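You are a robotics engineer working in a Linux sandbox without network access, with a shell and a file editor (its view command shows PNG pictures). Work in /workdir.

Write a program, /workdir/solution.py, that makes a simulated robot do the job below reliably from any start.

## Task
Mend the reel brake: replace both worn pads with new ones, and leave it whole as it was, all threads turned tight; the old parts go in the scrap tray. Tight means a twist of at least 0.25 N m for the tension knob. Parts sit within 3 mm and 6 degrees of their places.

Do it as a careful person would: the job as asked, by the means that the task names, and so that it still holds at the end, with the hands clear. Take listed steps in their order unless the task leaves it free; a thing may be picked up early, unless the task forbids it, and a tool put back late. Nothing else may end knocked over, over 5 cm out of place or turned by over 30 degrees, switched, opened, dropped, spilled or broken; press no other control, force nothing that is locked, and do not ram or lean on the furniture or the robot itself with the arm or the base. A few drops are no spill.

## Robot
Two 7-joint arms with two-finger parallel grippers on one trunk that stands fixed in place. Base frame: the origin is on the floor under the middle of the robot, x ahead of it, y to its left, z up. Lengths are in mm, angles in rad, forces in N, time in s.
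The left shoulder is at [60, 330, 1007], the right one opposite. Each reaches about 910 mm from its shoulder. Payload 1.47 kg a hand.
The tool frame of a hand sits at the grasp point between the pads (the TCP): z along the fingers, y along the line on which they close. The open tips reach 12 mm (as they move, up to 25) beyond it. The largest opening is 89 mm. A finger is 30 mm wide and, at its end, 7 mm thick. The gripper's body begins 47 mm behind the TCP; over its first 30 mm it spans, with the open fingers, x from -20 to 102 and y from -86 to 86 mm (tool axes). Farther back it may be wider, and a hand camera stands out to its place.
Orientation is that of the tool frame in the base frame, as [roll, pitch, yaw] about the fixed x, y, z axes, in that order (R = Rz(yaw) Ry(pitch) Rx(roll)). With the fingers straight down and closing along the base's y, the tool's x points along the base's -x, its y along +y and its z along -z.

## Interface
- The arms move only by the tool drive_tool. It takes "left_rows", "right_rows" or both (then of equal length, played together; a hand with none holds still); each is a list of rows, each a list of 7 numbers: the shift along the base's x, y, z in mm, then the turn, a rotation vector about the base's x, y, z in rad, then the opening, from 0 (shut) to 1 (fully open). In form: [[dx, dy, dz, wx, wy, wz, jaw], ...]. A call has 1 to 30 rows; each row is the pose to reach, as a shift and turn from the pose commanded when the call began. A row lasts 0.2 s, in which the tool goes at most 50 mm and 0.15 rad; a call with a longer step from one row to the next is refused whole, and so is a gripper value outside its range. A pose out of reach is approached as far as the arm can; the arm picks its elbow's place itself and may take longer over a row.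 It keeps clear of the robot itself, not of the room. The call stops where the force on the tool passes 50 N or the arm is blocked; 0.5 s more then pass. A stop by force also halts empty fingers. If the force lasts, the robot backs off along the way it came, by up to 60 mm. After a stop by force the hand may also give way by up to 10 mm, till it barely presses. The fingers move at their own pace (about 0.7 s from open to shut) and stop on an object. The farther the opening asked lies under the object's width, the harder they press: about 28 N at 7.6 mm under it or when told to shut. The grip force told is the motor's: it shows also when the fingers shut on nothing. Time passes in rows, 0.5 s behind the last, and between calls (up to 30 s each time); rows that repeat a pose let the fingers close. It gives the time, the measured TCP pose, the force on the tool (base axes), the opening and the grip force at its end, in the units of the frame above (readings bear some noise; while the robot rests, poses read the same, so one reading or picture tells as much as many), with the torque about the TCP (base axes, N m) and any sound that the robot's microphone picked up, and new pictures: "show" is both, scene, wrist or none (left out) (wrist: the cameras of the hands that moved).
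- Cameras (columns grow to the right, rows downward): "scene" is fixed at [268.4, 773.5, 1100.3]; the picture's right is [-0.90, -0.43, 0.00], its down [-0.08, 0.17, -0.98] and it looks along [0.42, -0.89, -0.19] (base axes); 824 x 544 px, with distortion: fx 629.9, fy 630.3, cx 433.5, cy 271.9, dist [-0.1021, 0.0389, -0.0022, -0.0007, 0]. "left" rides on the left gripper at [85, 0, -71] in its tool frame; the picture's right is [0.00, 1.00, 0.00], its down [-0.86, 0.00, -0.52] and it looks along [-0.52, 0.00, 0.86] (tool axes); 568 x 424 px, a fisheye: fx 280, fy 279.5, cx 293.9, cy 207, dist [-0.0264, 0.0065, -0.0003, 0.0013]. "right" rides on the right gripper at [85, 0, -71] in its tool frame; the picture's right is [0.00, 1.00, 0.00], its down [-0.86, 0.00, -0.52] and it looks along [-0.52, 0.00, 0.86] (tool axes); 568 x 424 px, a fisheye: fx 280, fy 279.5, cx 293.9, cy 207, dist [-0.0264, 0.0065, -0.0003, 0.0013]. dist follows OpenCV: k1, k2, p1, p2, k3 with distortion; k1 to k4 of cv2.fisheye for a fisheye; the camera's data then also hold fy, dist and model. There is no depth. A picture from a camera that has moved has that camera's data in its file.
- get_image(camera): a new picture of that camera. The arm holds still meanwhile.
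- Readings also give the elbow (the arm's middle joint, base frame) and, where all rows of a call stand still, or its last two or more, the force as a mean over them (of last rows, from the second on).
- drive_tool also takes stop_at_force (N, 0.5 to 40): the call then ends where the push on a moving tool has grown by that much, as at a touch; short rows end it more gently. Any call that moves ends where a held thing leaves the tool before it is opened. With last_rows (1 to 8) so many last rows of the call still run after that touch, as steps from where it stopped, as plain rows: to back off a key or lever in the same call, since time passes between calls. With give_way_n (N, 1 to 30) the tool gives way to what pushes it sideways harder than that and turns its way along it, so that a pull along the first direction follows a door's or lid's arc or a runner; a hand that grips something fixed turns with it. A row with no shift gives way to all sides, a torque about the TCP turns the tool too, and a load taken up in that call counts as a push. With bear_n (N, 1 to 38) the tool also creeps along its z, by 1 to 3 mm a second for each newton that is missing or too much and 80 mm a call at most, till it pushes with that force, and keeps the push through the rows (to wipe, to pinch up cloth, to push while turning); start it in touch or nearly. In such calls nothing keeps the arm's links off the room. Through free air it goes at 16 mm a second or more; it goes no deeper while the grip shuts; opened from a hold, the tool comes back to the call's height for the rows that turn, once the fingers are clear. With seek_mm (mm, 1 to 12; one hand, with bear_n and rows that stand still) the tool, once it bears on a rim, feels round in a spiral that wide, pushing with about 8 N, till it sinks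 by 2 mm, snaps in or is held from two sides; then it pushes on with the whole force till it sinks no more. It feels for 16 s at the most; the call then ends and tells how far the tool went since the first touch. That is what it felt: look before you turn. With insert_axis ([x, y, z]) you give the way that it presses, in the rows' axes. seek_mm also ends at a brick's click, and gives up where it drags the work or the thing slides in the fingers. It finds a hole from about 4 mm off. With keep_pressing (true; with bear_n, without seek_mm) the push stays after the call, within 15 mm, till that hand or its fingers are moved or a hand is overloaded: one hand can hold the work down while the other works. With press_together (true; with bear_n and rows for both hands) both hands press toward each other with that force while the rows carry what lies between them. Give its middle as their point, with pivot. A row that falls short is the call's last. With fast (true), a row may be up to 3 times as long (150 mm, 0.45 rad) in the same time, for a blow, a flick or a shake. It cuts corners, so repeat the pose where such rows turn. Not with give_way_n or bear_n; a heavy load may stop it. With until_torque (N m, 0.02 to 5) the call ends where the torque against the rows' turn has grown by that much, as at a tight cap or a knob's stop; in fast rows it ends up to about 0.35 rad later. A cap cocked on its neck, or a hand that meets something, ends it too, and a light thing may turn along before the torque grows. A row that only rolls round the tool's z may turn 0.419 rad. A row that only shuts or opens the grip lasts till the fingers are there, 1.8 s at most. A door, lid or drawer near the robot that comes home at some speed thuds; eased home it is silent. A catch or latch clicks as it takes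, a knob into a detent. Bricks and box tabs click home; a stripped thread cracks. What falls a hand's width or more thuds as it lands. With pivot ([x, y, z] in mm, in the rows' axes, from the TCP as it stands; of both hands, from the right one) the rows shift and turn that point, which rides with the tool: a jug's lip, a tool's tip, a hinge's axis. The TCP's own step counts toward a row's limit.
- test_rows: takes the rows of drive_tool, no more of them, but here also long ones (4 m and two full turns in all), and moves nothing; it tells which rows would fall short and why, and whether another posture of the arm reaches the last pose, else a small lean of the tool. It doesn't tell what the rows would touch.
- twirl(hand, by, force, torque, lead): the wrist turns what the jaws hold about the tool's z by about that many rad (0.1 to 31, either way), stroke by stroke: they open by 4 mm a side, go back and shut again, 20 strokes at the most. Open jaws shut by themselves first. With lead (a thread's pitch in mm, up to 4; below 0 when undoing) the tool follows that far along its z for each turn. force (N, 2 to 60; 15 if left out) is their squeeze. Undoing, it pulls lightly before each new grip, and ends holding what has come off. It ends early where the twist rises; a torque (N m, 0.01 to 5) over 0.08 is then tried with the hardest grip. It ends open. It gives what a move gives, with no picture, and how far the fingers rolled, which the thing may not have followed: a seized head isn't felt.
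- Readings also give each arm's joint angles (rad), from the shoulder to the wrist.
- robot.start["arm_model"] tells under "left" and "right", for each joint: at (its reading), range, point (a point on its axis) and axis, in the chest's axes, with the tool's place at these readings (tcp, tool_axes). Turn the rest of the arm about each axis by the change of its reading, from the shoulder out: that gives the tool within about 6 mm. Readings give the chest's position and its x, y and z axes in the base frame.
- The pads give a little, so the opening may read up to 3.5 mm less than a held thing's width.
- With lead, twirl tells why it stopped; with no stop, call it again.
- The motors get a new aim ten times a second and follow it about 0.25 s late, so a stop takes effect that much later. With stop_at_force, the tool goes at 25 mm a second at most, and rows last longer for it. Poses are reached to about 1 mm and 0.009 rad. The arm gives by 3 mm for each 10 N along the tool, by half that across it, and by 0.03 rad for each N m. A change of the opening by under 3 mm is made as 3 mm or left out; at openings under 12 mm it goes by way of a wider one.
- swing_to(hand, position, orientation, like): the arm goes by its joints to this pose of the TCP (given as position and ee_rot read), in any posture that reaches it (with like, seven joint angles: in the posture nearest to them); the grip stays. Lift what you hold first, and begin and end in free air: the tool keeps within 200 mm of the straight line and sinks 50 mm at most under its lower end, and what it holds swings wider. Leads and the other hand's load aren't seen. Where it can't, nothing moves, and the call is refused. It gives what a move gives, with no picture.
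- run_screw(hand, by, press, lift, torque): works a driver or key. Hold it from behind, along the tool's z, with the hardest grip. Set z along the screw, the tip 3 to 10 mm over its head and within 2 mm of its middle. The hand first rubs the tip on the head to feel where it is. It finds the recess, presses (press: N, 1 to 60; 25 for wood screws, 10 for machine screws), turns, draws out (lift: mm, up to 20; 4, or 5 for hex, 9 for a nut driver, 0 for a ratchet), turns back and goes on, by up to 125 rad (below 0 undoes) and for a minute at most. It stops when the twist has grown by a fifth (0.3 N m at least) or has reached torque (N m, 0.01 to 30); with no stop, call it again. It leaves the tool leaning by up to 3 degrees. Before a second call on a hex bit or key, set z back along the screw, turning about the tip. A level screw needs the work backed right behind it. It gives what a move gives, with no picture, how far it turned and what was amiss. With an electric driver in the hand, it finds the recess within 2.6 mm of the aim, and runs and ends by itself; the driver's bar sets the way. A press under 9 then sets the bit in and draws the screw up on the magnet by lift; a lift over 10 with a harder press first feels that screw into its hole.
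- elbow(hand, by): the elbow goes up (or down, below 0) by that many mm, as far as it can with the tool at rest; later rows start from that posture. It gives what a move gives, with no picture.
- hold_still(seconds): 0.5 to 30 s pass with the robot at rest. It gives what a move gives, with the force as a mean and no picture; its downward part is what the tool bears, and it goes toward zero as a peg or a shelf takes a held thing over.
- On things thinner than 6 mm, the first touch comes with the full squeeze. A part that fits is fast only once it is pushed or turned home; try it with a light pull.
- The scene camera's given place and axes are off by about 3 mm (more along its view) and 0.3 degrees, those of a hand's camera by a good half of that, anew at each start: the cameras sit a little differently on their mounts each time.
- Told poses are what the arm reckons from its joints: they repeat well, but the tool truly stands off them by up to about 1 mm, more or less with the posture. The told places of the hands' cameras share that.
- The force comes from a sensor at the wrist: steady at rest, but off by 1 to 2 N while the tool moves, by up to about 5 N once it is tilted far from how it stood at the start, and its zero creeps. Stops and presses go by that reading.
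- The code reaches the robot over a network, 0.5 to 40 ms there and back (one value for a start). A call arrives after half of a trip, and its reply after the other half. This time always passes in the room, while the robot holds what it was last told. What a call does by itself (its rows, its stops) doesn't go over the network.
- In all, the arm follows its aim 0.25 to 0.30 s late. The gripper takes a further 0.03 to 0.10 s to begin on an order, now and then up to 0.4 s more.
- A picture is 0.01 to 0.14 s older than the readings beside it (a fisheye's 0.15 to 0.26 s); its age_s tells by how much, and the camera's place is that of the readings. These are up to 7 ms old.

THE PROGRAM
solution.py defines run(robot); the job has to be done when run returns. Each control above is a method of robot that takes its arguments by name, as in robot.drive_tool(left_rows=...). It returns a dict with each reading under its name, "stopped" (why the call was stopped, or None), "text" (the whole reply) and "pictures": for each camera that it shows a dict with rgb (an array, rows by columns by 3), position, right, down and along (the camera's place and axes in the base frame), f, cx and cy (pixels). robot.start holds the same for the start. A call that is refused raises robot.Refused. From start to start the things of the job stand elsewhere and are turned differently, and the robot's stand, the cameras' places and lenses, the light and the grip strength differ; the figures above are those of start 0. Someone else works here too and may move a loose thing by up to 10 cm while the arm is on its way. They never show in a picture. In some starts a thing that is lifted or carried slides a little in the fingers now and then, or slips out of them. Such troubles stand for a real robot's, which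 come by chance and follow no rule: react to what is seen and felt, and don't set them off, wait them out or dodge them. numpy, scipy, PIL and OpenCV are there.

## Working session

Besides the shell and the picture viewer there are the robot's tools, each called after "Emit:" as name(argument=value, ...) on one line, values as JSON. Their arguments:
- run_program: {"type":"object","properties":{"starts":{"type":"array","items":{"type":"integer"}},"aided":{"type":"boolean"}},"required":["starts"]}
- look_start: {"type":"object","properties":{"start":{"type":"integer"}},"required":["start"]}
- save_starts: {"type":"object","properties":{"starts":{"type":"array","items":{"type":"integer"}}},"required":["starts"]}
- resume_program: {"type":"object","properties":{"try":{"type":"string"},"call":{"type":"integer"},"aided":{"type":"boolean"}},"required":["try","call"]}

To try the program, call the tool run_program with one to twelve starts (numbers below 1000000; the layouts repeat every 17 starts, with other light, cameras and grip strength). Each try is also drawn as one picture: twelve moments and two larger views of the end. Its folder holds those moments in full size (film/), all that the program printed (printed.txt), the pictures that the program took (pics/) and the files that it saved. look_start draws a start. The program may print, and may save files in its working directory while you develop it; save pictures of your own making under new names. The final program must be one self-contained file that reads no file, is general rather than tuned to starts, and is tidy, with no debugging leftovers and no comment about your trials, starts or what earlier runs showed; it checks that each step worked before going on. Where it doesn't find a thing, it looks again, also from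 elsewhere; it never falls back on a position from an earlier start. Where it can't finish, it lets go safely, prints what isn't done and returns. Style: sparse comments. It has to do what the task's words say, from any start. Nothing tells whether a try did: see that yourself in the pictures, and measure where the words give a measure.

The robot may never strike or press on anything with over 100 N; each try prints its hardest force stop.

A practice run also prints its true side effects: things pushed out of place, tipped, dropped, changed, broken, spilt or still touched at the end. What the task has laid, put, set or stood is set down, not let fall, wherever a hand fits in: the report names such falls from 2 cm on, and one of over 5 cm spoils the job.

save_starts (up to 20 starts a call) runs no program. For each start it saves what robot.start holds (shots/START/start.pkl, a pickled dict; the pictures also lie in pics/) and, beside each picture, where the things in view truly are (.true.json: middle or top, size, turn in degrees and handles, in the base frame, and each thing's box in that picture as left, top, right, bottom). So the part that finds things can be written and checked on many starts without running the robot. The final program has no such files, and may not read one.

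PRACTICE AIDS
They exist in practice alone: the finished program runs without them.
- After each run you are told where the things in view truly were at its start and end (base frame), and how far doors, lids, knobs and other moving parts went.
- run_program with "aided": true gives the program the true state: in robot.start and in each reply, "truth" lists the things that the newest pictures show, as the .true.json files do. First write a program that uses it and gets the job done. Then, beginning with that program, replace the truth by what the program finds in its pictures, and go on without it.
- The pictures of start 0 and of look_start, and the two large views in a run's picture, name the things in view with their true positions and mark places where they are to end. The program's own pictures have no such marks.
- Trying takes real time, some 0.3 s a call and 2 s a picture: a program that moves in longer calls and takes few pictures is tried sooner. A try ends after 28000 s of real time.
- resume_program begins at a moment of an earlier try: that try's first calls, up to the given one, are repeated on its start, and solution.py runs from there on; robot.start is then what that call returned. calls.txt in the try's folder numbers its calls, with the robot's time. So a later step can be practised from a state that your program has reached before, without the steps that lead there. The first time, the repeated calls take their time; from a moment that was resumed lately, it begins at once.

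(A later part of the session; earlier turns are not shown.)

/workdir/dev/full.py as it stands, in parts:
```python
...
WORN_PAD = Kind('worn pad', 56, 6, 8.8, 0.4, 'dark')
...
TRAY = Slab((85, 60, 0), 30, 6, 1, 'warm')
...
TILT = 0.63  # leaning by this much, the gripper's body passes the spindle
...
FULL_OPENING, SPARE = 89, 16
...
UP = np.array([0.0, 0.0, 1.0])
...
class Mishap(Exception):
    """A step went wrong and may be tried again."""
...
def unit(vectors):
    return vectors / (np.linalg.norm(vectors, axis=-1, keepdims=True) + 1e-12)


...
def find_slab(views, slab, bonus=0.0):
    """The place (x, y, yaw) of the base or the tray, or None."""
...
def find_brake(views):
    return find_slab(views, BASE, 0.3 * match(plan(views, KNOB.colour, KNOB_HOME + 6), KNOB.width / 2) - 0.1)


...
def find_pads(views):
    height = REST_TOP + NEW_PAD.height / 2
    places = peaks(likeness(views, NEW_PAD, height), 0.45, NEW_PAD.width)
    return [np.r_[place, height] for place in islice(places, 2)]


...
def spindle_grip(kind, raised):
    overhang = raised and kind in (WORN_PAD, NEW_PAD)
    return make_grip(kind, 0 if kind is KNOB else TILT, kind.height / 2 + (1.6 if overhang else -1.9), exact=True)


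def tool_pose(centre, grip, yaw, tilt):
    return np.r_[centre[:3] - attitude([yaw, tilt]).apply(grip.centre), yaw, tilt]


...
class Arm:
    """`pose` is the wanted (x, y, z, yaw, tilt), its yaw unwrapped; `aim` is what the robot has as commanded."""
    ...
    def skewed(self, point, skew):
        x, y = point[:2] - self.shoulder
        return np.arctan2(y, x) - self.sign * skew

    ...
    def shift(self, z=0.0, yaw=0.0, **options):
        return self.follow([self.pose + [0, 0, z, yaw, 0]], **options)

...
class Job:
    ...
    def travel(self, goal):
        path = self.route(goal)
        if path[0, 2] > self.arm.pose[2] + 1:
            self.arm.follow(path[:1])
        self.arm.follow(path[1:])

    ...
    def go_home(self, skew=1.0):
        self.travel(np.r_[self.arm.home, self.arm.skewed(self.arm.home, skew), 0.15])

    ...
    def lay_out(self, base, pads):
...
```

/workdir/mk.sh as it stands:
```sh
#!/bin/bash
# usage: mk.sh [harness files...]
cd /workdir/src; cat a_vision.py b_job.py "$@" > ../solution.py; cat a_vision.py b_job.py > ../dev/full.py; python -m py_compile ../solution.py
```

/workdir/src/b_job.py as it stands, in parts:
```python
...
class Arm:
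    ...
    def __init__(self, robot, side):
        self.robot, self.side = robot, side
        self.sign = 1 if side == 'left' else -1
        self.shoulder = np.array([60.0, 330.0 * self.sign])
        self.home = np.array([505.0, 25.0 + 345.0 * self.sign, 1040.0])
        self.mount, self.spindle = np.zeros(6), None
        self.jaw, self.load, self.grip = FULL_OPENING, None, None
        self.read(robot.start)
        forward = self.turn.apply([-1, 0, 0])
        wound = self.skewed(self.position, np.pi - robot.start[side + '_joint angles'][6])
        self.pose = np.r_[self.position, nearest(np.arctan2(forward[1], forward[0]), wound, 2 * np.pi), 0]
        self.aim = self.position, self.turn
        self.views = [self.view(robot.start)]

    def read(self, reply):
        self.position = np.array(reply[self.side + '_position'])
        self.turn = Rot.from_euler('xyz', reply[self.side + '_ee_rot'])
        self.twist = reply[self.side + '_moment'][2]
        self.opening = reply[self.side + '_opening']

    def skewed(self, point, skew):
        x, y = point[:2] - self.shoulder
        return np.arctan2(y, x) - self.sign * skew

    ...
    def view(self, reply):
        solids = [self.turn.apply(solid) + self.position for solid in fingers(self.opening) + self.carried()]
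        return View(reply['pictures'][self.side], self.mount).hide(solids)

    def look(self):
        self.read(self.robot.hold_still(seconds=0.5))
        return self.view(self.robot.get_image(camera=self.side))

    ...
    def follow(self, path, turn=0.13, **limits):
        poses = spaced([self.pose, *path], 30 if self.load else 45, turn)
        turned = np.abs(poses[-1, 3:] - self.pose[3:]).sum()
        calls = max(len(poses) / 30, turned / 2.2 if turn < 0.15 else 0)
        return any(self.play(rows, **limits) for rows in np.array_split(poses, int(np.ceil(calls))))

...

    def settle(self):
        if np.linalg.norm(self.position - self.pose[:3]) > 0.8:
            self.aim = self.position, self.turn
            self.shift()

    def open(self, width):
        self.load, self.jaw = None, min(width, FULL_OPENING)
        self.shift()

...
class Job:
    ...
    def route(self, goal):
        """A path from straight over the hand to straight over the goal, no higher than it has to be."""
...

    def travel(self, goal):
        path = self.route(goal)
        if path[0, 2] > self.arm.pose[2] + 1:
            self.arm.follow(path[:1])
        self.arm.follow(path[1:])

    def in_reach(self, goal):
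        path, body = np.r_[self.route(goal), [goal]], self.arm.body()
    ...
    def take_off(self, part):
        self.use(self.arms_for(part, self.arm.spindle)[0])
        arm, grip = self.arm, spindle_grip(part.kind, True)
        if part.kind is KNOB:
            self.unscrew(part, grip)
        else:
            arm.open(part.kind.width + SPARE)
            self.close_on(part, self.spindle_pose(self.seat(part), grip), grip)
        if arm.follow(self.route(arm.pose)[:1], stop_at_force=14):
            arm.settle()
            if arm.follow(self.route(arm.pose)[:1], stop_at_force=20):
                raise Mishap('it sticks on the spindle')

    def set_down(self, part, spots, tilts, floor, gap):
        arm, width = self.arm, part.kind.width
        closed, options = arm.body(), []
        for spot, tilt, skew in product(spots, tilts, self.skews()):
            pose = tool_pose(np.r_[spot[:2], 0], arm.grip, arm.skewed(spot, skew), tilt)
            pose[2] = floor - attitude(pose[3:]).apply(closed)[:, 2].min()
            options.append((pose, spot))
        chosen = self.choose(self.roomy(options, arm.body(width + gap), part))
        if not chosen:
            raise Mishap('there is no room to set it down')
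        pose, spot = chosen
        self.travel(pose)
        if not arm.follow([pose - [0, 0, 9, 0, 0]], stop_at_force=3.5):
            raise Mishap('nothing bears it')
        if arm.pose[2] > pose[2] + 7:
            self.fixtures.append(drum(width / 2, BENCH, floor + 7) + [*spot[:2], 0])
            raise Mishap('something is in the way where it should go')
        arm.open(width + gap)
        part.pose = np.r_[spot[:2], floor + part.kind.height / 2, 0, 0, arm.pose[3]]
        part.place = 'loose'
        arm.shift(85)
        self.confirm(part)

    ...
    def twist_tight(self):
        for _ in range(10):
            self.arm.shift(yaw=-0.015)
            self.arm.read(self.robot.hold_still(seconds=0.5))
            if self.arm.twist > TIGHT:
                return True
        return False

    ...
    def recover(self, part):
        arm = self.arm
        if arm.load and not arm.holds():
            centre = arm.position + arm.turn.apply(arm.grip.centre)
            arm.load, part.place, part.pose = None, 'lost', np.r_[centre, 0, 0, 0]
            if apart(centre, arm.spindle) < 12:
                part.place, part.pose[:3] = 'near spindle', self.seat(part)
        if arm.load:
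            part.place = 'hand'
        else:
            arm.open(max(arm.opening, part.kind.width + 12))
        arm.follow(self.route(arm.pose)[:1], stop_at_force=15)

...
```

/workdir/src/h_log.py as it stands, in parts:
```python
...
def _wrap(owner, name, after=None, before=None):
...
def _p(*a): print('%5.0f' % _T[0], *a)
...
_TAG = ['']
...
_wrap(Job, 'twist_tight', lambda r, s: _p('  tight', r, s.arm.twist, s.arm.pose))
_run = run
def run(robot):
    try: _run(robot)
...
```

```bash
cd /workdir; head -42 runs/013_start0/printed.txt | cut -c1-190; head -22 runs/013_start6/printed.txt | cut -c1-170; cat dev/kin.py | head -3; ls runs/013_start0; head -c 600 runs/013_start0/calls.txt
```

```text
   27 calib 2 [-0.1 -0.2  1.4  0.1 -0.5 -1.3] [679.   79.8] 0.86
   52 calib 4 [-0.3 -0.6  0.6 -0.2 -2.  -2.9] [679.4  79.9] 0.85
   52 tray [ 693.1 -177.2   28.7] wall -479.0 pads [array([558., 166.]), array([648., 196.])]
   65   knob 885.9 -29.8 err [-0.6 -0.1 -0.1] tilt 0
   70   grip l tension knob o 44.0 rel 308.0 tilt 0.0 level 0.00 f [-1.6 -0.8  0. ]
  164   confirm tension knob [738.2 333.9 751. ] moved 0.2 q 0.73 err [-0.8 -0.1  0. ] tilt 0
  172   grip l spring collar o 37.2 rel 50.0 tilt 0.63 level 0.63 f [0.2 0.2 0.4]
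  185   confirm spring collar [556.6 333.9 744.5] moved 0.6 q 0.63 err [-0.4 -0.1  0.5] tilt 0
  195   grip l coil spring o 27.6 rel 50.0 tilt 0.63 level 0.63 f [0.2 0.2 0.4]
  210   confirm coil spring [645.7 414.6 756. ] moved 2.2 q 0.74 err [ 0.7 -1.4  0. ] tilt 0
  221   grip l pressure plate o 48.8 rel 50.0 tilt 0.63 level 0.63 f [0.2 0.3 0.4]
  237   confirm pressure plate [716.1 506.2 745. ] moved 0.2 q 0.81 err [ 0.1 -0.8  0. ] tilt 0
  248 !! off take_off right [678.7  77.3 885.2   1.5   0.6] e [ 1.4 -0.2  4.3] f [-0.6  0.2  3.2] {}
  249 !! off take_off right [678.7  77.3 885.2   1.5   0.6] e [-1.6  0.2 -3.7] f [-0.4  0.   1.2] {}
  251 !! off take_off right [678.7  77.3 842.6   1.5   0.6] e [-1.6  0.4 -4.1] f [-0.4  0.3  1.2] {'stop_at_force': 6}
  253   grip r worn pad o 55.6 rel 50.0 tilt 0.63 level 0.63 f [-0.5 -0.1  1.2]
  265 !! MISHAP scrap nothing bears it
  276   tray [ 700.  -174.2   28.6]
  286   confirm worn pad [ 670.  -190.5  747. ] moved 0.2 q 0.67 err [-1.  -0.5  0. ] tilt 0
  291   tray [ 703.4 -172.3   28.5]
  304   grip l brake disc o 48.8 rel 50.0 tilt 0.63 level 0.63 f [0.2 0.5 0.3]
  317   confirm brake disc [518.5  49.2 747. ] moved 0.9 q 0.61 err [-0.5 -0.8  0. ] tilt 0
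  336   grip r worn pad o 55.6 rel 50.0 tilt 0.63 level 0.63 f [-0.1 -0.2  1.7]
  348 !! MISHAP scrap nothing bears it
  359   tray [ 700.8 -173.    28.9]
  367 !! MISHAP find_tray nothing bears it
  374 !! MISHAP find_tray stopped in row 19 (right hand): the arm was blocked (forearm on something outside); the commanded pose is now the measured one
  376 !! MISHAP find_tray stopped in row 3 (right hand): the arm was blocked (forearm on something outside); the commanded pose is now the measured one
  378 !! MISHAP find_tray stopped in row 2 (right hand): the arm was blocked (forearm on something outside); the commanded pose is now the measured one
  379 !! off recover right [ 519.2 -309.7 1013.6    1.     0.2] e [ 0.4  3.2 -2.2] f [-0.4  0.2  1.4] {'stop_at_force': 15}
  380 !! MISHAP find_tray stopped in row 2 (right hand): the arm was blocked (forearm on something outside); the commanded pose is now the measured one
  382 !! MISHAP find_tray stopped in row 2 (right hand): the arm was blocked (forearm on something outside); the commanded pose is now the measured one
  382 !! off recover right [ 518.9 -309.9 1014.2    1.     0.2] e [ 0.4  3.4 -1.1] f [-0.5  0.2  1.4] {'stop_at_force': 15}
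  383 !! MISHAP find_tray stopped in row 2 (right hand): the arm was blocked (forearm on something outside); the commanded pose is now the measured one
  385 !! MISHAP find_tray stopped in row 2 (right hand): the arm was blocked (forearm on something outside); the commanded pose is now the measured one
  386 !! off recover right [ 518.3 -310.3 1015.2    1.     0.2] e [ 0.3  3.8 -0.1] f [-0.3  0.3  1.3] {'stop_at_force': 15}
  387 !! MISHAP find_tray stopped in row 2 (right hand): the arm was blocked (forearm on something outside); the commanded pose is now the measured one
  387 !! MISHAP find_tray stopped in row 2 (right hand): the arm was blocked (forearm on something outside); the commanded pose is now the measured one
Stopped: stopped in row 2 (right hand): the arm was blocked (forearm on something outside); the commanded pose is now the measured one
  388 !! off recover right [ 517.9 -310.6 1015.9    1.     0.2] e [-0.   4.3 -1.2] f [-0.4 -0.3  1. ] {'stop_at_force': 15}
  398   confirm worn pad [571.  -63.8 743. ] moved 1.0 q 0.85 err [-1.   0.2  0. ] tilt 0
  402 !! MISHAP park stopped in row 17 (right hand): the arm was blocked (forearm on something outside); the commanded pose is now the measured one
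   38 calib 4 [ 0.7 -0.1  2.  -1.2 -2.  -1. ] [630.1 -19.8] 0.86
   69 calib 4 [ 0.3  1.1  0.2 -2.1 -2.1 -1. ] [630.6 -21.2] 0.88
   69 tray [ 508.2 -333.3   -7.4] wall -581.0 pads [array([596., 156.]), array([688., 172.])]
   83   knob 886.3 -30.2 err [ 0.6 -1.2  0.3] tilt 0
   87   grip r tension knob o 43.9 rel 61.0 tilt 0.0 level 0.00 f [3.5 1.5 0.2]
  201   confirm tension knob [ 640.7 -185.7  751. ] moved 0.8 q 0.77 err [ 0.7 -1.7  0. ] tilt 0
  215   grip l spring collar o 37.6 rel 50.0 tilt 0.63 level 0.63 f [-1.9  2.   1. ]
  226   confirm spring collar [472.4  27.3 744.5] moved 0.8 q 0.72 err [0.4 0.3 0.5] tilt 0
  234   grip l coil spring o 28.1 rel 50.0 tilt 0.63 level 0.63 f [-1.5  1.4  1. ]
  249   confirm coil spring [516.2 299.5 756. ] moved 2.2 q 0.77 err [ 1.2 -0.5  0. ] tilt 0
  259   grip l pressure plate o 49.2 rel 50.0 tilt 0.63 level 0.63 f [-1.5  1.3  0.9]
  275   confirm pressure plate [629.4 325.6 745. ] moved 1.4 q 0.85 err [ 0.4 -0.4  0. ] tilt 0
  289   grip r worn pad o 54.8 rel 50.0 tilt 0.63 level 0.63 f [-0.1  0.6  0.4]
  304   confirm worn pad [ 474.2 -339.2  747. ] moved 1.1 q 0.60 err [ 1.2 -0.2  0. ] tilt 0
  309   tray [ 509.4 -331.6   -7.5]
  323   grip l brake disc o 49.2 rel 50.0 tilt 0.63 level 0.63 f [-1.8  1.6  0.9]
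  340   confirm brake disc [737.3 391.6 747. ] moved 1.3 q 0.76 err [ 0.3 -0.4  0. ] tilt 0
  354   grip r worn pad o 54.8 rel 50.0 tilt 0.63 level 0.63 f [0.1 0.5 0.5]
  370   confirm worn pad [ 543.9 -336.6  747. ] moved 1.0 q 0.65 err [-0.1 -0.6  0. ] tilt 0
  374   tray [ 509.2 -331.5   -7.5]
  382   confirm new pad [688.5 174.6 755. ] moved 2.6 q 0.86 err [ 0.5 -0.4  0. ] tilt 0
  388   grip l new pad o 54.0 rel 50.0 tilt 0.63 level 0.63 f [-1.9  1.8  1.3]
import numpy as np, pickle, sys
from scipy.spatial.transform import Rotation as Rot
from scipy.optimize import least_squares
calls.txt
film
film.png
log.pkl
pics
printed.txt
solution.py
1 0.8 s drive_tool
2 4.2 s drive_tool
3 4.9 s drive_tool
4 8.3 s drive_tool
5 11.6 s drive_tool
6 12.7 s hold_still
7 12.7 s get_image
8 16.1 s drive_tool
9 17.1 s hold_still
10 17.1 s get_image
11 18.7 s test_rows
12 23.2 s drive_tool
13 24.3 s hold_still
14 24.3 s get_image
15 24.4 s test_rows
16 24.4 s test_rows
17 24.4 s test_rows
18 24.5 s test_rows
19 24.5 s test_rows
20 26.0 s drive_tool
21 27.0 s hold_still
22 27.1 s get_image
23 32.6 s drive_tool
24 32.6 s test_rows
25 36.3 s drive_tool
26 37.3 s hold_still
27 37.4 s get_image
28 37.4 s test_rows
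29 39.7 s drive_tool
30 40.7 s hold_st
```

View /workdir/runs/013_start0/film.png

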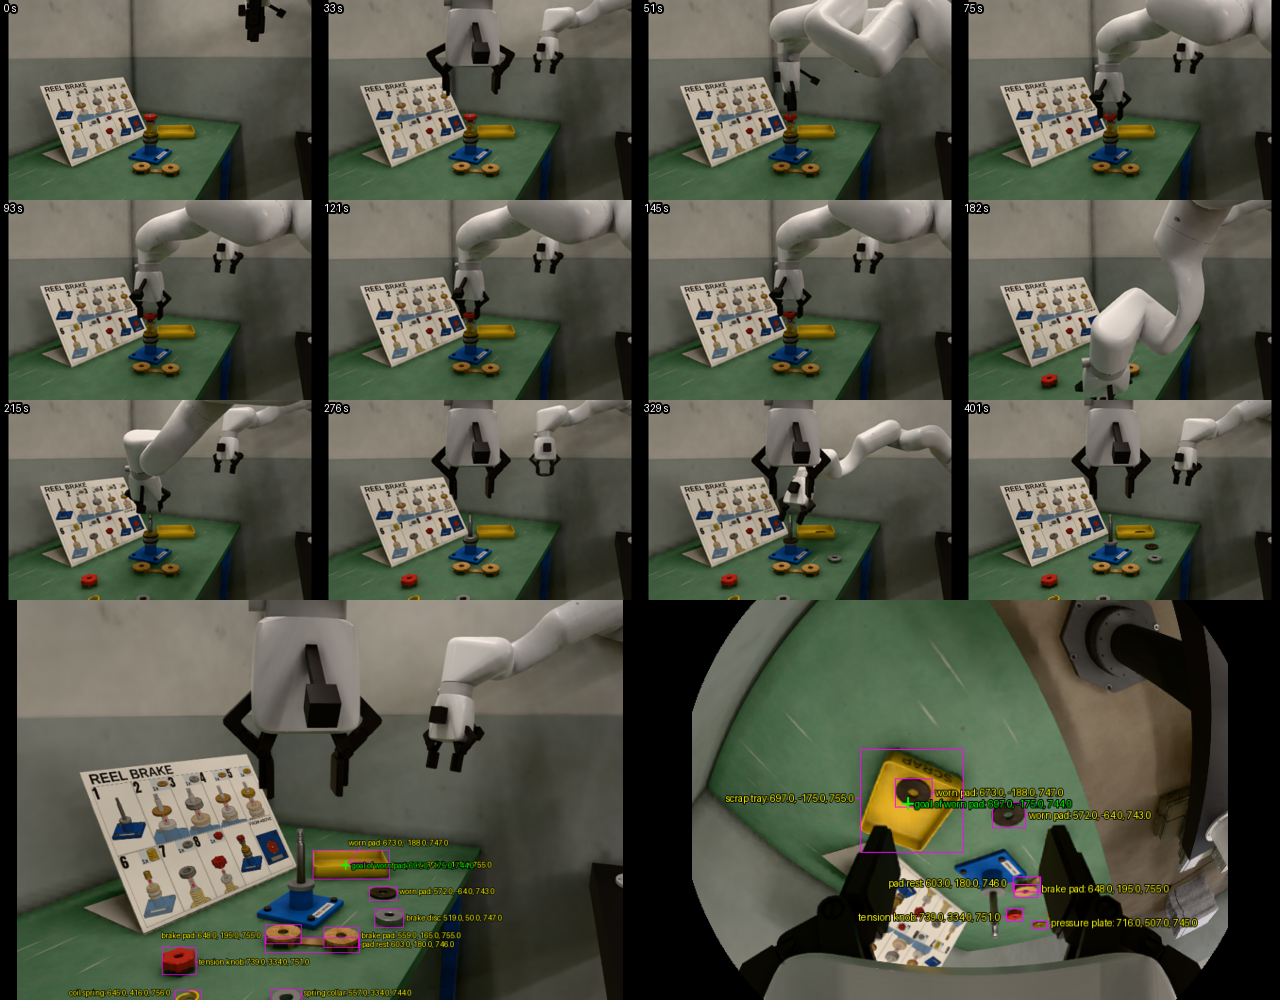

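```bash
cd /workdir; cat > src/h_elbow.py <<'E'


np.set_printoptions(precision=0, suppress=True, linewidth=220)
def run(robot):
    J = Job(robot); a = J.right
    rd = Arm.read
    def read(s, r):
        rd(s, r); s.el = np.array(r[s.side + '_elbow']); s.q = np.array(r[s.side + '_joint angles']); s.t = r['time']
    Arm.read = read
    tr = []
    pl = Arm.play
    def play(s, poses, **k):
        for i in range(0, len(poses), 5):
            pl(s, poses[i:i + 5], **k); tr.append(int(s.el[1]))
        return False
    V = J.left.views + J.right.views
    base, J.tray, pads = find_brake(V), find_slab(V, TRAY), find_pads(V); J.lay_out(base, pads)
    def say(tag): print('%-10s' % tag, int(a.t), 'elbow', a.el, 'q', np.degrees(a.q), tr); tr.clear()
    J.arm = J.left; J.left.shift(); J.left.shift(yaw=J.left.skewed(J.left.home, 1.0) - J.left.pose[3], turn=0.4); J.go_home()
    J.arm = a; a.shift(); say('start')
    a.shift(yaw=a.skewed(a.home, 1.0) - a.pose[3], turn=0.4); say('wound')
    Arm.play = play
    def up(by=300):
        r = robot.elbow(hand='right', by=by); a.read(r); say('  elbow')
        if by == 300 and not hasattr(a, 'told'): a.told = 1; print(r['stopped'], r['text'][:160])
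    g = spindle_grip(WORN_PAD, True); c = np.r_[base[:2], 930]; t = np.r_[J.tray[:2], 810]
    try:
        for tuck in (1, 0):
            for name, pose in (('home', np.r_[a.home, a.skewed(a.home, 1.), .15]), ('spindle', tool_pose(c, g, a.skewed(c, .87), TILT)), ('tray25', tool_pose(t, g, a.skewed(t, .44), .23)),
                               ('home', np.r_[a.home, a.skewed(a.home, 1.), .15]), ('spindle', tool_pose(c, g, a.skewed(c, .87), TILT)), ('tray125', tool_pose(t, g, a.skewed(t, 2.18), .4))):
                if tuck: up()
                J.travel(pose); say(name)
    except Mishap as e: say('MISHAP'); print(e)
E
./mk.sh h_elbow.py
```

```text
(no output)
```

Emit:
run_program(starts=[0,8], aided=true)

```text
start 0: the program ran to its end; ended at 94 s after 58 calls; force stops 0; side effects: none; picture: runs/014_start0/film.png
truly, at the start (base frame, mm): brake pad middle [559.0, 165.0, 755.0], turned -72.0 degrees; brake disc middle [680.0, 80.0, 811.0], turned -90.0 degrees; brake pad middle [648.0, 195.0, 755.0], turned -72.0 degrees; pressure plate middle [680.0, 80.0, 829.0], turned -90.0 degrees; coil spring middle [680.0, 80.0, 850.0], turned -90.0 degrees; spring collar middle [680.0, 80.0, 870.0], turned -90.0 degrees; tension knob middle [680.0, 80.0, 886.0], turned -90.0 degrees; worn pad middle [680.0, 80.0, 801.0], turned -90.0 degrees; worn pad middle [680.0, 80.0, 821.0], turned -90.0 degrees; scrap tray top [694.0, -178.0, 744.0], turned -62.0 degrees
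truly, at the end (base frame, mm): brake pad middle [559.0, 165.0, 755.0], turned -72.0 degrees; brake disc middle [680.0, 80.0, 811.0], turned -90.0 degrees; brake pad middle [648.0, 195.0, 755.0], turned -72.0 degrees; pressure plate middle [680.0, 80.0, 829.0], turned -90.0 degrees; coil spring middle [680.0, 80.0, 850.0], turned -90.0 degrees; spring collar middle [680.0, 80.0, 870.0], turned -90.0 degrees; tension knob middle [680.0, 80.0, 886.0], turned -90.0 degrees; worn pad middle [680.0, 80.0, 801.0], turned -90.0 degrees; worn pad middle [680.0, 80.0, 821.0], turned -90.0 degrees; scrap tray top [694.0, -178.0, 744.0], turned -62.0 degrees; scrap tray middle [694.0, -178.0, 755.0], turned -62.0 degrees; reel brake leaflet middle [935.0, 67.0, 873.0], turned -97.0 degrees; pad rest middle [603.0, 180.0, 746.0], turned -72.0 degrees
start      9 elbow [  36. -380. 1300.] q [  51.  -20.  -14.  102.   -5.   97. -143.] []
wound      12 elbow [  -3. -313. 1297.] q [  2. -21.  22. 102.   8.  98. 145.] []
  elbow    13 elbow [  -3. -313. 1297.] q [  2. -21.  22. 102.   8.  98. 145.] []
None time: 13.8
left_position: [505.0, 369.6, 1039.3]
left_ee_rot: [3.138, 0.15, 2.229]
left_force: [-0.1, -0.1, 0.1]
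left_moment: [0.01, -0.01, 0.02]
left_opening: 
home       18 elbow [  61. -326. 1305.] q [ -7. -10.   4. 117.   9.  69. 116.] [-315, -319, -326]
  elbow    19 elbow [  60. -326. 1305.] q [ -7. -10.   5. 117.   9.  69. 116.] []
spindle    26 elbow [ 287. -255. 1184.] q [ 14.  44.  19.  69.  22.  51. 111.] [-324, -315, -301, -277, -255]
  elbow    27 elbow [ 287. -255. 1184.] q [ 14.  44.  19.  69.  22.  51. 111.] []
tray25     32 elbow [ 267. -268. 1212.] q [ 18.  36.  -7.  93.  16.  40. 143.] [-266, -266, -268]
  elbow    33 elbow [ 267. -268. 1212.] q [ 18.  36.  -7.  93.  16.  40. 143.] []
home       39 elbow [  59. -340. 1304.] q [ 10. -10. -11. 117.   6.  69. 118.] [-290, -315, -338, -340]
  elbow    39 elbow [  60. -340. 1304.] q [ 10. -10. -11. 117.   6.  69. 118.] []
spindle    47 elbow [ 277. -237. 1188.] q [ 22.  42.   7.  69.  32.  53. 107.] [-324, -304, -281, -255, -237]
  elbow    48 elbow [ 277. -237. 1188.] q [ 21.  42.   7.  69.  32.  53. 107.] []
tray125    53 elbow [ 342. -300. 1098.] q [ 5. 62.  6. 44. 12. 89. 49.] [-260, -282, -299]
home       60 elbow [  60. -335. 1305.] q [  4. -10.  -6. 117.   7.  69. 117.] [-316, -321, -334, -334]
spindle    68 elbow [ 281. -243. 1187.] q [ 19.  43.  11.  69.  29.  52. 108.] [-324, -308, -287, -263, -243]
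tray25     73 elbow [ 265. -258. 1210.] q [ 22.  37. -12.  92.  20.  41. 141.] [-251, -255, -257]
home       79 elbow [  58. -345. 1304.] q [ 15. -11. -16. 117.   5.  69. 119.] [-281, -311, -342, -345]
spindle    88 elbow [ 274. -231. 1189.] q [ 24.  42.   3.  68.  35.  54. 105.] [-325, -302, -275, -248, -230]
tray125    93 elbow [ 340. -296. 1102.] q [ 6. 61.  3. 45. 15. 89. 47.] [-254, -278, -296]

start 8: the program ran to its end; ended at 85 s after 59 calls; force stops 0; side effects: none; picture: runs/014_start8/film.png
truly, at the start (base frame, mm): brake pad middle [362.0, 260.0, 755.0], turned -63.0 degrees; brake disc middle [530.0, 80.0, 811.0], turned -90.0 degrees; brake pad middle [445.0, 303.0, 755.0], turned -63.0 degrees; pressure plate middle [530.0, 80.0, 829.0], turned -90.0 degrees; coil spring middle [530.0, 80.0, 850.0], turned -90.0 degrees; spring collar middle [530.0, 80.0, 870.0], turned -90.0 degrees; tension knob middle [530.0, 80.0, 886.0], turned -90.0 degrees; worn pad middle [530.0, 80.0, 801.0], turned -90.0 degrees; worn pad middle [530.0, 80.0, 821.0], turned -90.0 degrees; scrap tray top [418.0, -96.0, 744.0], turned -124.0 degrees; scrap tray middle [418.0, -96.0, 755.0], turned -124.0 degrees; pad rest middle [403.0, 281.0, 746.0], turned -63.0 degrees; reel brake leaflet middle [803.0, 57.0, 873.0], turned -93.0 degrees
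truly, at the end (base frame, mm): brake pad middle [362.0, 260.0, 755.0], turned -63.0 degrees; brake disc middle [530.0, 80.0, 811.0], turned -90.0 degrees; brake pad middle [445.0, 303.0, 755.0], turned -63.0 degrees; pressure plate middle [530.0, 80.0, 829.0], turned -90.0 degrees; coil spring middle [530.0, 80.0, 850.0], turned -90.0 degrees; spring collar middle [530.0, 80.0, 870.0], turned -90.0 degrees; tension knob middle [530.0, 80.0, 886.0], turned -90.0 degrees; worn pad middle [530.0, 80.0, 801.0], turned -90.0 degrees; worn pad middle [530.0, 80.0, 821.0], turned -90.0 degrees; scrap tray top [418.0, -96.0, 744.0], turned -124.0 degrees; scrap tray middle [418.0, -96.0, 755.0], turned -124.0 degrees; pad rest middle [403.0, 281.0, 746.0], turned -63.0 degrees; reel brake leaflet middle [803.0, 57.0, 873.0], turned -93.0 degrees
start      8 elbow [ 169. -293. 1281.] q [   7.   13.   26.   78.   -6.   90. -148.] []
wound      12 elbow [ 159. -277. 1282.] q [ 28.  12.   1.  78.  -0.  90. 150.] []
  elbow    12 elbow [ 159. -277. 1282.] q [ 28.  12.   1.  78.  -0.  90. 150.] []
None time: 12.9
left_position: [505.2, 369.7, 1040.0]
left_ee_rot: [-3.14, 0.15, 2.227]
left_force: [0.2, -0.4, -0.1]
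left_moment: [0.06, 0.04, 0.01]
left_opening: 8
home       17 elbow [  60. -343. 1304.] q [ 13. -10. -14. 117.   5.  69. 118.] [-315, -335, -342]
  elbow    18 elbow [  60. -343. 1304.] q [ 13. -10. -14. 117.   5.  69. 119.] []
spindle    25 elbow [ 183. -258. 1268.] q [ 28.  19.   6. 104.  42.  45.  95.] [-330, -317, -294, -264, -258]
  elbow    25 elbow [ 183. -258. 1268.] q [ 28.  19.   6. 104.  42.  45.  95.] []
tray25     30 elbow [ 105. -301. 1300.] q [ 36.   0.  -4. 146.  15.  23. 141.] [-274, -285, -301]
  elbow    30 elbow [ 106. -300. 1300.] q [ 36.   0.  -4. 146.  15.  23. 141.] []
home       36 elbow [  60. -352. 1304.] q [ 22. -11. -23. 117.   3.  69. 120.] [-312, -335, -353, -351]
  elbow    37 elbow [  60. -352. 1304.] q [ 22. -11. -23. 117.   3.  69. 120.] []
spindle    44 elbow [ 175. -245. 1268.] q [ 39.  19.  -6. 104.  46.  47.  92.] [-337, -317, -288, -251, -245]
  elbow    45 elbow [ 175. -245. 1268.] q [ 39.  19.  -6. 104.  47.  47.  92.] []
tray125    49 elbow [ 168. -271. 1278.] q [ 31.  14.  -6. 122.  21.  61.  35.] [-260, -259, -271]
home       57 elbow [  60. -354. 1304.] q [ 25. -11. -25. 117.   3.  69. 120.] [-301, -304, -323, -340, -354]
spindle    64 elbow [ 173. -242. 1268.] q [ 41.  19.  -9. 104.  47.  47.  92.] [-336, -318, -288, -250, -242]
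tray25     68 elbow [ 105. -301. 1300.] q [ 51.   0. -18. 146.  14.  22. 142.] [-265, -281, -301]
home       73 elbow [  60. -365. 1303.] q [ 34. -12. -33. 117.   1.  69. 122.] [-312, -345, -367, -364]
spindle    80 elbow [ 167. -232. 1267.] q [ 49.  19. -19. 104.  51.  49.  90.] [-343, -318, -284, -239, -231]
tray125    85 elbow [ 162. -259. 1277.] q [ 42.  15. -17. 122.  23.  62.  32.] [-248, -243, -258]
```

```bash
cd /workdir; python - <<'E'
s=open('src/b_job.py').read()
s=s.replace("""        self.shoulder = np.array([60.0, 330.0 * self.sign])
""","""        self.shoulder = np.array([60.0, 330.0 * self.sign, 1007.0])
""")
s=s.replace("x, y = point[:2] - self.shoulder","x, y = point[:2] - self.shoulder[:2]")
s=s.replace("""        self.opening = reply[self.side + '_opening']
""","""        self.opening = reply[self.side + '_opening']
        self.elbow = np.array(reply[self.side + '_elbow'])
""")
s=s.replace("""    def settle(self):
        if np.linalg.norm(self.position - self.pose[:3]) > 0.8:
            self.aim = self.position, self.turn
            self.shift()
""","""    def rest(self):
        self.read(self.robot.hold_still(seconds=0.5))

    def settle(self):
        if np.linalg.norm(self.position - self.pose[:3]) > 2:
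            self.rest()
        if np.linalg.norm(self.position - self.pose[:3]) > 0.8:
            self.aim = self.position, self.turn
            self.shift()

    def raise_elbow(self):
        \"\"\"Left to itself the elbow may sink sideways, toward the wall.\"\"\"
        line = unit(self.position + self.turn.apply([0, 0, -247]) - self.shoulder)
        bend = self.elbow - self.shoulder
        bend -= (bend @ line) * line
        sag = np.linalg.norm(bend) * np.hypot(*line[:2]) - bend[2]
        if sag > 12:
            self.read(self.robot.elbow(hand=self.side, by=float(sag)))
""")
s=s.replace("""        self.read(self.robot.hold_still(seconds=0.5))
        return self.view(""","""        self.rest()
        return self.view(""")
s=s.replace("self.arm.read(self.robot.hold_still(seconds=0.5))","self.arm.rest()")
s=s.replace("""            self.arm.follow(path[:1])
        self.arm.follow(path[1:])
""","""            self.arm.follow(path[:1])
        self.arm.raise_elbow()
        self.arm.follow(path[1:])
""")
s=s.replace("""        if not arm.follow([pose - [0, 0, 9, 0, 0]], stop_at_force=3.5):
            raise Mishap('nothing bears it')
""","""        arm.follow([pose - [0, 0, 8, 0, 0]], stop_at_force=3.5)
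""")
s=s.replace("""                arm.open(part.kind.width + SPARE)
                part.place = 'spindle'
                return
""","""                else:
                    arm.open(part.kind.width + SPARE)
                part.place = 'spindle'
                self.rise()
                return
""")
s=s.replace("""    def travel(self, goal):
""","""    def rise(self, **limits):
        return self.arm.follow(self.route(self.arm.pose)[:1], **limits)

    def travel(self, goal):
""")
s=s.replace("""        if arm.follow(self.route(arm.pose)[:1], stop_at_force=14):
            arm.settle()
            if arm.follow(self.route(arm.pose)[:1], stop_at_force=20):
                raise Mishap('it sticks on the spindle')
""","""        if self.rise(stop_at_force=14) and self.rise(stop_at_force=14):
            raise Mishap('it sticks on the spindle')
""")
s=s.replace("        arm.follow(self.route(arm.pose)[:1], stop_at_force=15)","        self.rise(stop_at_force=14)")
open('src/b_job.py','w').write(s)
h=open('src/h_log.py').read()
h=h.replace("_run = run\n","""def _swivel(s):
    line = unit(s.position + s.turn.apply([0, 0, -247]) - s.shoulder); b = s.elbow - s.shoulder
    side = unit(np.cross(UP, line)); return np.degrees(np.arctan2(s.sign * (b @ side), b @ np.cross(line, side))).round()
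_SW = {}
def _el(r, s, *a, **k):
    w, old = _swivel(s), _SW.get(s.side, 0); _SW[s.side] = w
    if abs(w - old) > 12 or s.sign * s.elbow[1] > 420: _p('   elbow', _TAG[0], s.side, old, '->', w, s.elbow, s.pose, 'q', np.degrees(s.q).round())
_wrap(Arm, 'play', _el); _wrap(Arm, 'raise_elbow', lambda r, s: (_TAG.append(_TAG[0]), _TAG.__setitem__(0, 'RAISED'), _el(r, s), _TAG.__setitem__(0, _TAG.pop())))
_run = run
""")
open('src/h_log.py','w').write(h)
E
./mk.sh h_log.py
```

```text
(no output)
```

Emit:
run_program(starts=[0,6,8], aided=true)

```text
start 0: the program ran to its end; ended at 632 s after 387 calls; force stops 0; side effects: none; picture: runs/015_start0/film.png
truly, at the start (base frame, mm): brake pad middle [559.0, 165.0, 755.0], turned -72.0 degrees; brake disc middle [680.0, 80.0, 811.0], turned -90.0 degrees; brake pad middle [648.0, 195.0, 755.0], turned -72.0 degrees; pressure plate middle [680.0, 80.0, 829.0], turned -90.0 degrees; coil spring middle [680.0, 80.0, 850.0], turned -90.0 degrees; spring collar middle [680.0, 80.0, 870.0], turned -90.0 degrees; tension knob middle [680.0, 80.0, 886.0], turned -90.0 degrees; worn pad middle [680.0, 80.0, 801.0], turned -90.0 degrees; worn pad middle [680.0, 80.0, 821.0], turned -90.0 degrees; scrap tray top [694.0, -178.0, 744.0], turned -62.0 degrees
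truly, at the end (base frame, mm): brake pad middle [680.0, 80.0, 821.0], turned -75.0 degrees; brake disc middle [680.0, 80.0, 811.0], turned -87.0 degrees; brake pad middle [680.0, 80.0, 801.0], turned -81.0 degrees; pressure plate middle [680.0, 80.0, 829.0], turned -88.0 degrees; coil spring middle [680.0, 82.0, 850.0], turned -89.0 degrees; spring collar middle [680.0, 81.0, 870.0], turned -89.0 degrees; tension knob middle [680.0, 80.0, 886.0], turned -22.0 degrees; worn pad middle [731.0, -158.0, 747.0], turned -126.0 degrees; worn pad middle [664.0, -194.0, 747.0], turned -122.0 degrees; scrap tray top [695.0, -177.0, 744.0], turned -61.0 degrees; pad rest middle [603.0, 180.0, 746.0], turned -72.0 degrees; scrap tray middle [695.0, -177.0, 755.0], turned -61.0 degrees
-> 20.0 [ 301.   277.1 1173. ] [679.4  79.9 903.3  -5.6   0. ] q [   7.   47.   26.   63.  -19.   74. -111.]
  581     [679.4  79.9 903.3  -1.4   0. ] e [ 0.1  0.7 -1.2] f [-0.1  0.3 -0.3] m [-6. -2.  2.] o 66.0 {} False
  581    elbow screw_down left 20.0 -> -12.0 [ 277.   217.1 1176.8] [679.4  79.9 903.3  -1.4   0. ] q [ 31.  45. -15.  63.  11.  73. 114.]
  587     [679.4  79.9 902.2  -5.6   0. ] e [0.5 0.4 1. ] f [-0.6  2.3  2.6] m [6. 5. 4.] o 44.0 {'until_torque': 0.45} False
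  587    elbow screw_down left -12.0 -> 21.0 [ 302.   276.9 1171.9] [679.4  79.9 902.2  -5.6   0. ] q [   7.   47.   26.   63.  -19.   74. -111.]
  592     [679.4  79.9 902.2  -1.4   0. ] e [ 0.5 -0.6  0.3] f [ 0.   0.5 -0.4] m [-9. -3.  2.] o 66.0 {} False
  592    elbow screw_down left 20.0 -> -12.0 [ 277.1  217.  1175.9] [679.4  79.9 902.2  -1.4   0. ] q [ 31.  46. -15.  63.  11.  73. 115.]
  598     [679.4  79.9 901.   -5.6   0. ] e [-0.2 -0.2  0.4] f [ 3.3 -2.2 -0.1] m [-5.  3.  6.] o 44.0 {'until_torque': 0.45} False
  598    elbow screw_down left -12.0 -> 21.0 [ 303.2  276.  1171. ] [679.4  79.9 901.   -5.6   0. ] q [   7.   47.   26.   62.  -20.   75. -112.]
  602     [679.4  79.9 901.   -1.4   0. ] e [ 0.1 -0.3  0.1] f [ 0.   0.  -0.2] m [-2. -3.  3.] o 66.0 {} False
  602    elbow screw_down left 21.0 -> -12.0 [ 276.1  217.  1178.1] [679.4  79.9 901.   -1.4   0. ] q [ 31.  45. -15.  64.  11.  72. 115.]
  607     [679.4  79.9 899.8  -5.6   0. ] e [0. 0. 0.] f [ 2.1 -1.2  0. ] m [ 19.  -2. -26.] o 44.0 {'until_torque': 0.45} True
  607    elbow screw_down left -12.0 -> 20.0 [ 301.9  276.  1171.9] [679.4  79.9 899.8  -5.6   0. ] q [   7.   47.   26.   63.  -20.   74. -110.]
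  613   tight True 0.5 [679.4  79.9 899.8  -5.7   0. ]
  620     [679.4  79.9 945.6  -3.5   0. ] e [-0.2 -0.1 -0.6] f [-0.2  0.  -0.1] m [-3. -5.  2.] o 66.0 {} False
  620    elbow twist_tight left 20.0 -> 5.0 [ 287.   247.  1181.1] [679.4  79.9 945.6  -3.5   0. ] q [19. 44.  6. 57. -4. 79.  2.]
  626     [679.4  79.9 945.6  -1.4   0. ] e [ 0.1 -0.6 -0.3] f [-0.1  0.1  0. ] m [-4. -3.  1.] o 66.0 {} False
  626    elbow twist_tight left 5.0 -> -11.0 [ 276.9  221.9 1179.9] [679.4  79.9 945.6  -1.4   0. ] q [ 30.  45. -14.  57.  10.  79. 119.]
  627   knob 886.1 -21.8 err [-0.6 -0.1  0.1] tilt 0
  628   on tension knob touches [885.1]
  632    elbow withdraw left -10.0 -> 6.0 [  58.   356.  1304.1] [ 505.   370.  1040.    -0.9    0.1] q [ 20. -11. -26. 117.   3.  68. 121.]
The brake is mended.
  632 end

start 6: the program ran to its end; ended at 662 s after 403 calls; force stops 0; side effects: none; picture: runs/015_start6/film.png
truly, at the start (base frame, mm): brake pad middle [595.0, 158.0, 755.0], turned -80.0 degrees; brake disc middle [630.0, -20.0, 811.0], turned -90.0 degrees; brake pad middle [688.0, 175.0, 755.0], turned -80.0 degrees; pressure plate middle [630.0, -20.0, 829.0], turned -90.0 degrees; coil spring middle [630.0, -20.0, 850.0], turned -90.0 degrees; spring collar middle [630.0, -20.0, 870.0], turned -90.0 degrees; tension knob middle [630.0, -20.0, 886.0], turned -90.0 degrees; worn pad middle [630.0, -20.0, 801.0], turned -90.0 degrees; worn pad middle [630.0, -20.0, 821.0], turned -90.0 degrees; scrap tray top [508.0, -333.0, 744.0], turned -97.0 degrees
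truly, at the end (base frame, mm): brake pad middle [631.0, -20.0, 821.0], turned -95.0 degrees; brake disc middle [630.0, -20.0, 811.0], turned -92.0 degrees; brake pad middle [631.0, -20.0, 801.0], turned -97.0 degrees; pressure plate middle [630.0, -20.0, 829.0], turned -92.0 degrees; coil spring middle [631.0, -19.0, 850.0], turned -91.0 degrees; spring collar middle [630.0, -20.0, 870.0], turned -92.0 degrees; tension knob middle [630.0, -20.0, 886.0], turned 148.0 degrees; worn pad middle [542.0, -347.0, 747.0], turned -42.0 degrees; worn pad middle [473.0, -339.0, 747.0], turned -116.0 degrees; scrap tray top [509.0, -331.0, 744.0], turned -97.0 degrees; scrap tray middle [509.0, -331.0, 755.0], turned -97.0 degrees; pad rest middle [642.0, 166.0, 746.0], turned -80.0 degrees
  1.5   0. ] e [-0.2  0.8 -0. ] f [-0.5  2.9  0.7] m [-8. -4.  3.] o 43.9 {'until_torque': 0.45} False
  608    elbow screw_down right 29.0 -> -1.0 [ 255.9 -220.1 1201.9] [630.5 -21.3 903.2   1.5   0. ] q [ 30.  39.  -2.  72.   1.  69. 120.]
  613     [630.5 -21.3 903.2   5.7   0. ] e [-0.5 -0.1  0.4] f [-0.2  0.1  0.8] m [-1. -3. -1.] o 66.0 {} False
  613    elbow screw_down right -1.0 -> 29.0 [ 294. -280. 1184.] [630.5 -21.3 903.2   5.7   0. ] q [   4.   45.   39.   71.  -28.   73. -105.]
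  618     [630.5 -21.3 902.1   1.5   0. ] e [-0.   0.2  0.7] f [0.7 3.4 1.7] m [-6. -1.  3.] o 43.9 {'until_torque': 0.45} False
  618    elbow screw_down right 29.0 -> -1.0 [ 256.  -220.  1202.1] [630.5 -21.3 902.1   1.5   0. ] q [ 30.  39.  -2.  72.   1.  68. 120.]
  622     [630.5 -21.3 902.1   5.7   0. ] e [-0.7  0.1  0.3] f [-0.6  0.7  0.3] m [-8. -9.  0.] o 66.0 {} False
  622    elbow screw_down right -1.0 -> 29.0 [ 293.9 -281.1 1185. ] [630.5 -21.3 902.1   5.7   0. ] q [   4.   45.   39.   71.  -28.   73. -106.]
  628     [630.5 -21.3 900.9   1.5   0. ] e [-0.1  0.9 -0. ] f [-1.4  2.4  0.6] m [-1. -6. -1.] o 43.9 {'until_torque': 0.45} False
  628    elbow screw_down right 29.0 -> -2.0 [ 255.9 -218.1 1201.1] [630.5 -21.3 900.9   1.5   0. ] q [ 30.  39.  -3.  72.   2.  68. 120.]
  633     [630.5 -21.3 900.9   5.7   0. ] e [0.2 0.5 0.5] f [-0.2  0.5  1.1] m [-6. -2.  0.] o 66.0 {} False
  633    elbow screw_down right -2.0 -> 29.0 [ 294.7 -281.  1184. ] [630.5 -21.3 900.9   5.7   0. ] q [   4.   45.   39.   71.  -28.   73. -106.]
  638     [630.5 -21.3 899.7   1.6   0. ] e [0. 0. 0.] f [-1.4  2.5  1.2] m [-23.  53.  -5.] o 43.9 {'until_torque': 0.45} True
  638    elbow screw_down right 29.0 -> -2.0 [ 256.9 -218.8 1200.9] [630.5 -21.3 899.7   1.6   0. ] q [ 30.  39.  -2.  72.   2.  68. 118.]
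  643   tight True 0.55 [630.5 -21.3 899.7   1.5   0. ]
  651     [630.5 -21.3 945.6   3.6   0. ] e [-0.   0.2 -0.3] f [-0.3  0.6  1. ] m [-8. -4.  0.] o 66.0 {} False
  651    elbow twist_tight right -2.0 -> 11.0 [ 267.1 -247.1 1204. ] [630.5 -21.3 945.6   3.6   0. ] q [ 18.  39.  17.  67. -11.  75.   5.]
  656     [630.5 -21.3 945.6   1.5   0. ] e [-0.1  0.2 -0.6] f [-0.5  0.3  0.6] m [-3. -9.  0.] o 66.0 {} False
  656    elbow twist_tight right 11.0 -> -3.0 [ 250.9 -218.1 1206.1] [630.5 -21.3 945.6   1.5   0. ] q [ 31.  38.  -5.  67.   3.  75. 121.]
  658   knob 886.1 -31.6 err [ 0.5 -1.3  0.1] tilt 0
  658   on tension knob touches [885.0]
The brake is mended.
  662 end

start 8: the program ran to its end; ended at 701 s after 462 calls; force stops 0; side effects: none; picture: runs/015_start8/film.png
truly, at the start (base frame, mm): brake pad middle [362.0, 260.0, 755.0], turned -63.0 degrees; brake disc middle [530.0, 80.0, 811.0], turned -90.0 degrees; brake pad middle [445.0, 303.0, 755.0], turned -63.0 degrees; pressure plate middle [530.0, 80.0, 829.0], turned -90.0 degrees; coil spring middle [530.0, 80.0, 850.0], turned -90.0 degrees; spring collar middle [530.0, 80.0, 870.0], turned -90.0 degrees; tension knob middle [530.0, 80.0, 886.0], turned -90.0 degrees; worn pad middle [530.0, 80.0, 801.0], turned -90.0 degrees; worn pad middle [530.0, 80.0, 821.0], turned -90.0 degrees; scrap tray top [418.0, -96.0, 744.0], turned -124.0 degrees; scrap tray middle [418.0, -96.0, 755.0], turned -124.0 degrees; pad rest middle [403.0, 281.0, 746.0], turned -63.0 degrees; reel brake leaflet middle [803.0, 57.0, 873.0], turned -93.0 degrees
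truly, at the end (base frame, mm): brake pad middle [530.0, 80.0, 801.0], turned -90.0 degrees; brake disc middle [530.0, 80.0, 811.0], turned -92.0 degrees; brake pad middle [530.0, 80.0, 821.0], turned -91.0 degrees; pressure plate middle [530.0, 80.0, 829.0], turned -93.0 degrees; coil spring middle [530.0, 80.0, 850.0], turned -91.0 degrees; spring collar middle [530.0, 80.0, 870.0], turned -91.0 degrees; tension knob middle [530.0, 80.0, 886.0], turned -148.0 degrees; worn pad middle [449.0, -107.0, 747.0], turned -71.0 degrees; worn pad middle [390.0, -77.0, 747.0], turned -34.0 degrees; scrap tray top [418.0, -95.0, 744.0], turned -124.0 degrees; pad rest middle [403.0, 281.0, 746.0], turned -63.0 degrees; scrap tray middle [418.0, -95.0, 755.0], turned -124.0 degrees
rel 110.0 tilt 0.0 level 0.00 f [0.3 0.5 0.1]
  595     [529.1  80.1 910.2  -5.7   0. ] e [ 1.   0.  -0.1] f [ 3.2  0.8 -0.7] m [-2. 14.  4.] o 44.0 {'until_torque': 0.45} False
  600     [529.1  80.1 910.2  -1.5   0. ] e [-0.6 -0.4 -0.5] f [ 0.5  0.1 -0.4] m [-1. 10.  0.] o 65.9 {} False
  606     [529.1  80.1 909.   -5.7   0. ] e [ 0.  -0.5  0.1] f [ 0.7 -0.4 -0.1] m [-2. 14.  2.] o 44.0 {'until_torque': 0.45} False
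  610     [529.1  80.1 909.   -1.5   0. ] e [0.4 0.7 0.3] f [0.2 0.3 0.1] m [-2.  6. -1.] o 65.9 {} False
  616     [529.1  80.1 907.8  -5.7   0. ] e [1.2 0.1 0.6] f [1.2 3.3 2.2] m [ 2. 10.  3.] o 44.0 {'until_torque': 0.45} False
  621     [529.1  80.1 907.8  -1.5   0. ] e [ 0.4 -0.7  0.2] f [0.8 0.7 0.3] m [-10.  14.  -2.] o 65.9 {} False
  627     [529.1  80.1 906.7  -5.7   0. ] e [-0.1 -0.5  0.3] f [ 2.7 -1.5  2. ] m [-1. 18.  3.] o 44.0 {'until_torque': 0.45} False
  631     [529.1  80.1 906.7  -1.5   0. ] e [-0.5  0.  -0.1] f [ 0.5  0.3 -0.6] m [-4. 10. -2.] o 65.9 {} False
  636     [529.1  80.1 905.5  -5.7   0. ] e [ 0.3 -0.1  0. ] f [2.9 0.1 1.9] m [0. 9. 1.] o 44.0 {'until_torque': 0.45} False
  641     [529.1  80.1 905.5  -1.5   0. ] e [-0.5  0.6 -0.4] f [ 0.3  0.  -0.1] m [ 2.  8. -1.] o 65.9 {} False
  646     [529.1  80.1 904.3  -5.7   0. ] e [1.3 0.2 0.3] f [ 3.1  1.5 -0.2] m [2. 9. 3.] o 44.5 {'until_torque': 0.45} False
  651     [529.1  80.1 904.3  -1.5   0. ] e [ 0.1 -0.6  0.2] f [ 0.7  0.  -0.3] m [ 1. 13. -1.] o 65.9 {} False
  656     [529.1  80.1 903.2  -5.7   0. ] e [ 0.7 -0.2  0.5] f [2.7 1.5 3. ] m [-10.   9.   2.] o 44.5 {'until_torque': 0.45} False
  661     [529.1  80.1 903.2  -1.5   0. ] e [-0.4 -0.7 -0.1] f [ 0.5  0.5 -0.5] m [-7. 10. -1.] o 65.9 {} False
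  666     [529.1  80.1 902.   -5.7   0. ] e [1.1 0.2 0.3] f [ 3.3  0.9 -0.3] m [29. 26.  2.] o 44.5 {'until_torque': 0.45} False
  671     [529.1  80.1 902.   -1.5   0. ] e [-0.2 -0.8  0. ] f [ 0.2  0.3 -0.5] m [-2.  8. -1.] o 65.9 {} False
  676     [529.1  80.1 900.8  -5.7   0. ] e [0. 0. 0.] f [-0.4  2.2  2.3] m [ 27.  10. -12.] o 44.0 {'until_torque': 0.45} True
  683   tight True 0.55 [529.1  80.1 900.8  -5.8   0. ]
  689     [529.1  80.1 945.6  -3.6   0. ] e [ 0.5 -0.4  0.1] f [ 0.2  0.4 -0.2] m [-5.  6. -1.] o 65.3 {} False
  695     [529.1  80.1 945.6  -1.5   0. ] e [-0.1  0.1  0.1] f [0.3 0.3 0. ] m [-4.  7. -2.] o 65.3 {} False
  696   knob 886.4 -29.0 err [-0.9  0.1  0.4] tilt 0
  697   on tension knob touches [886.1]
The brake is mended.
  701 end
```

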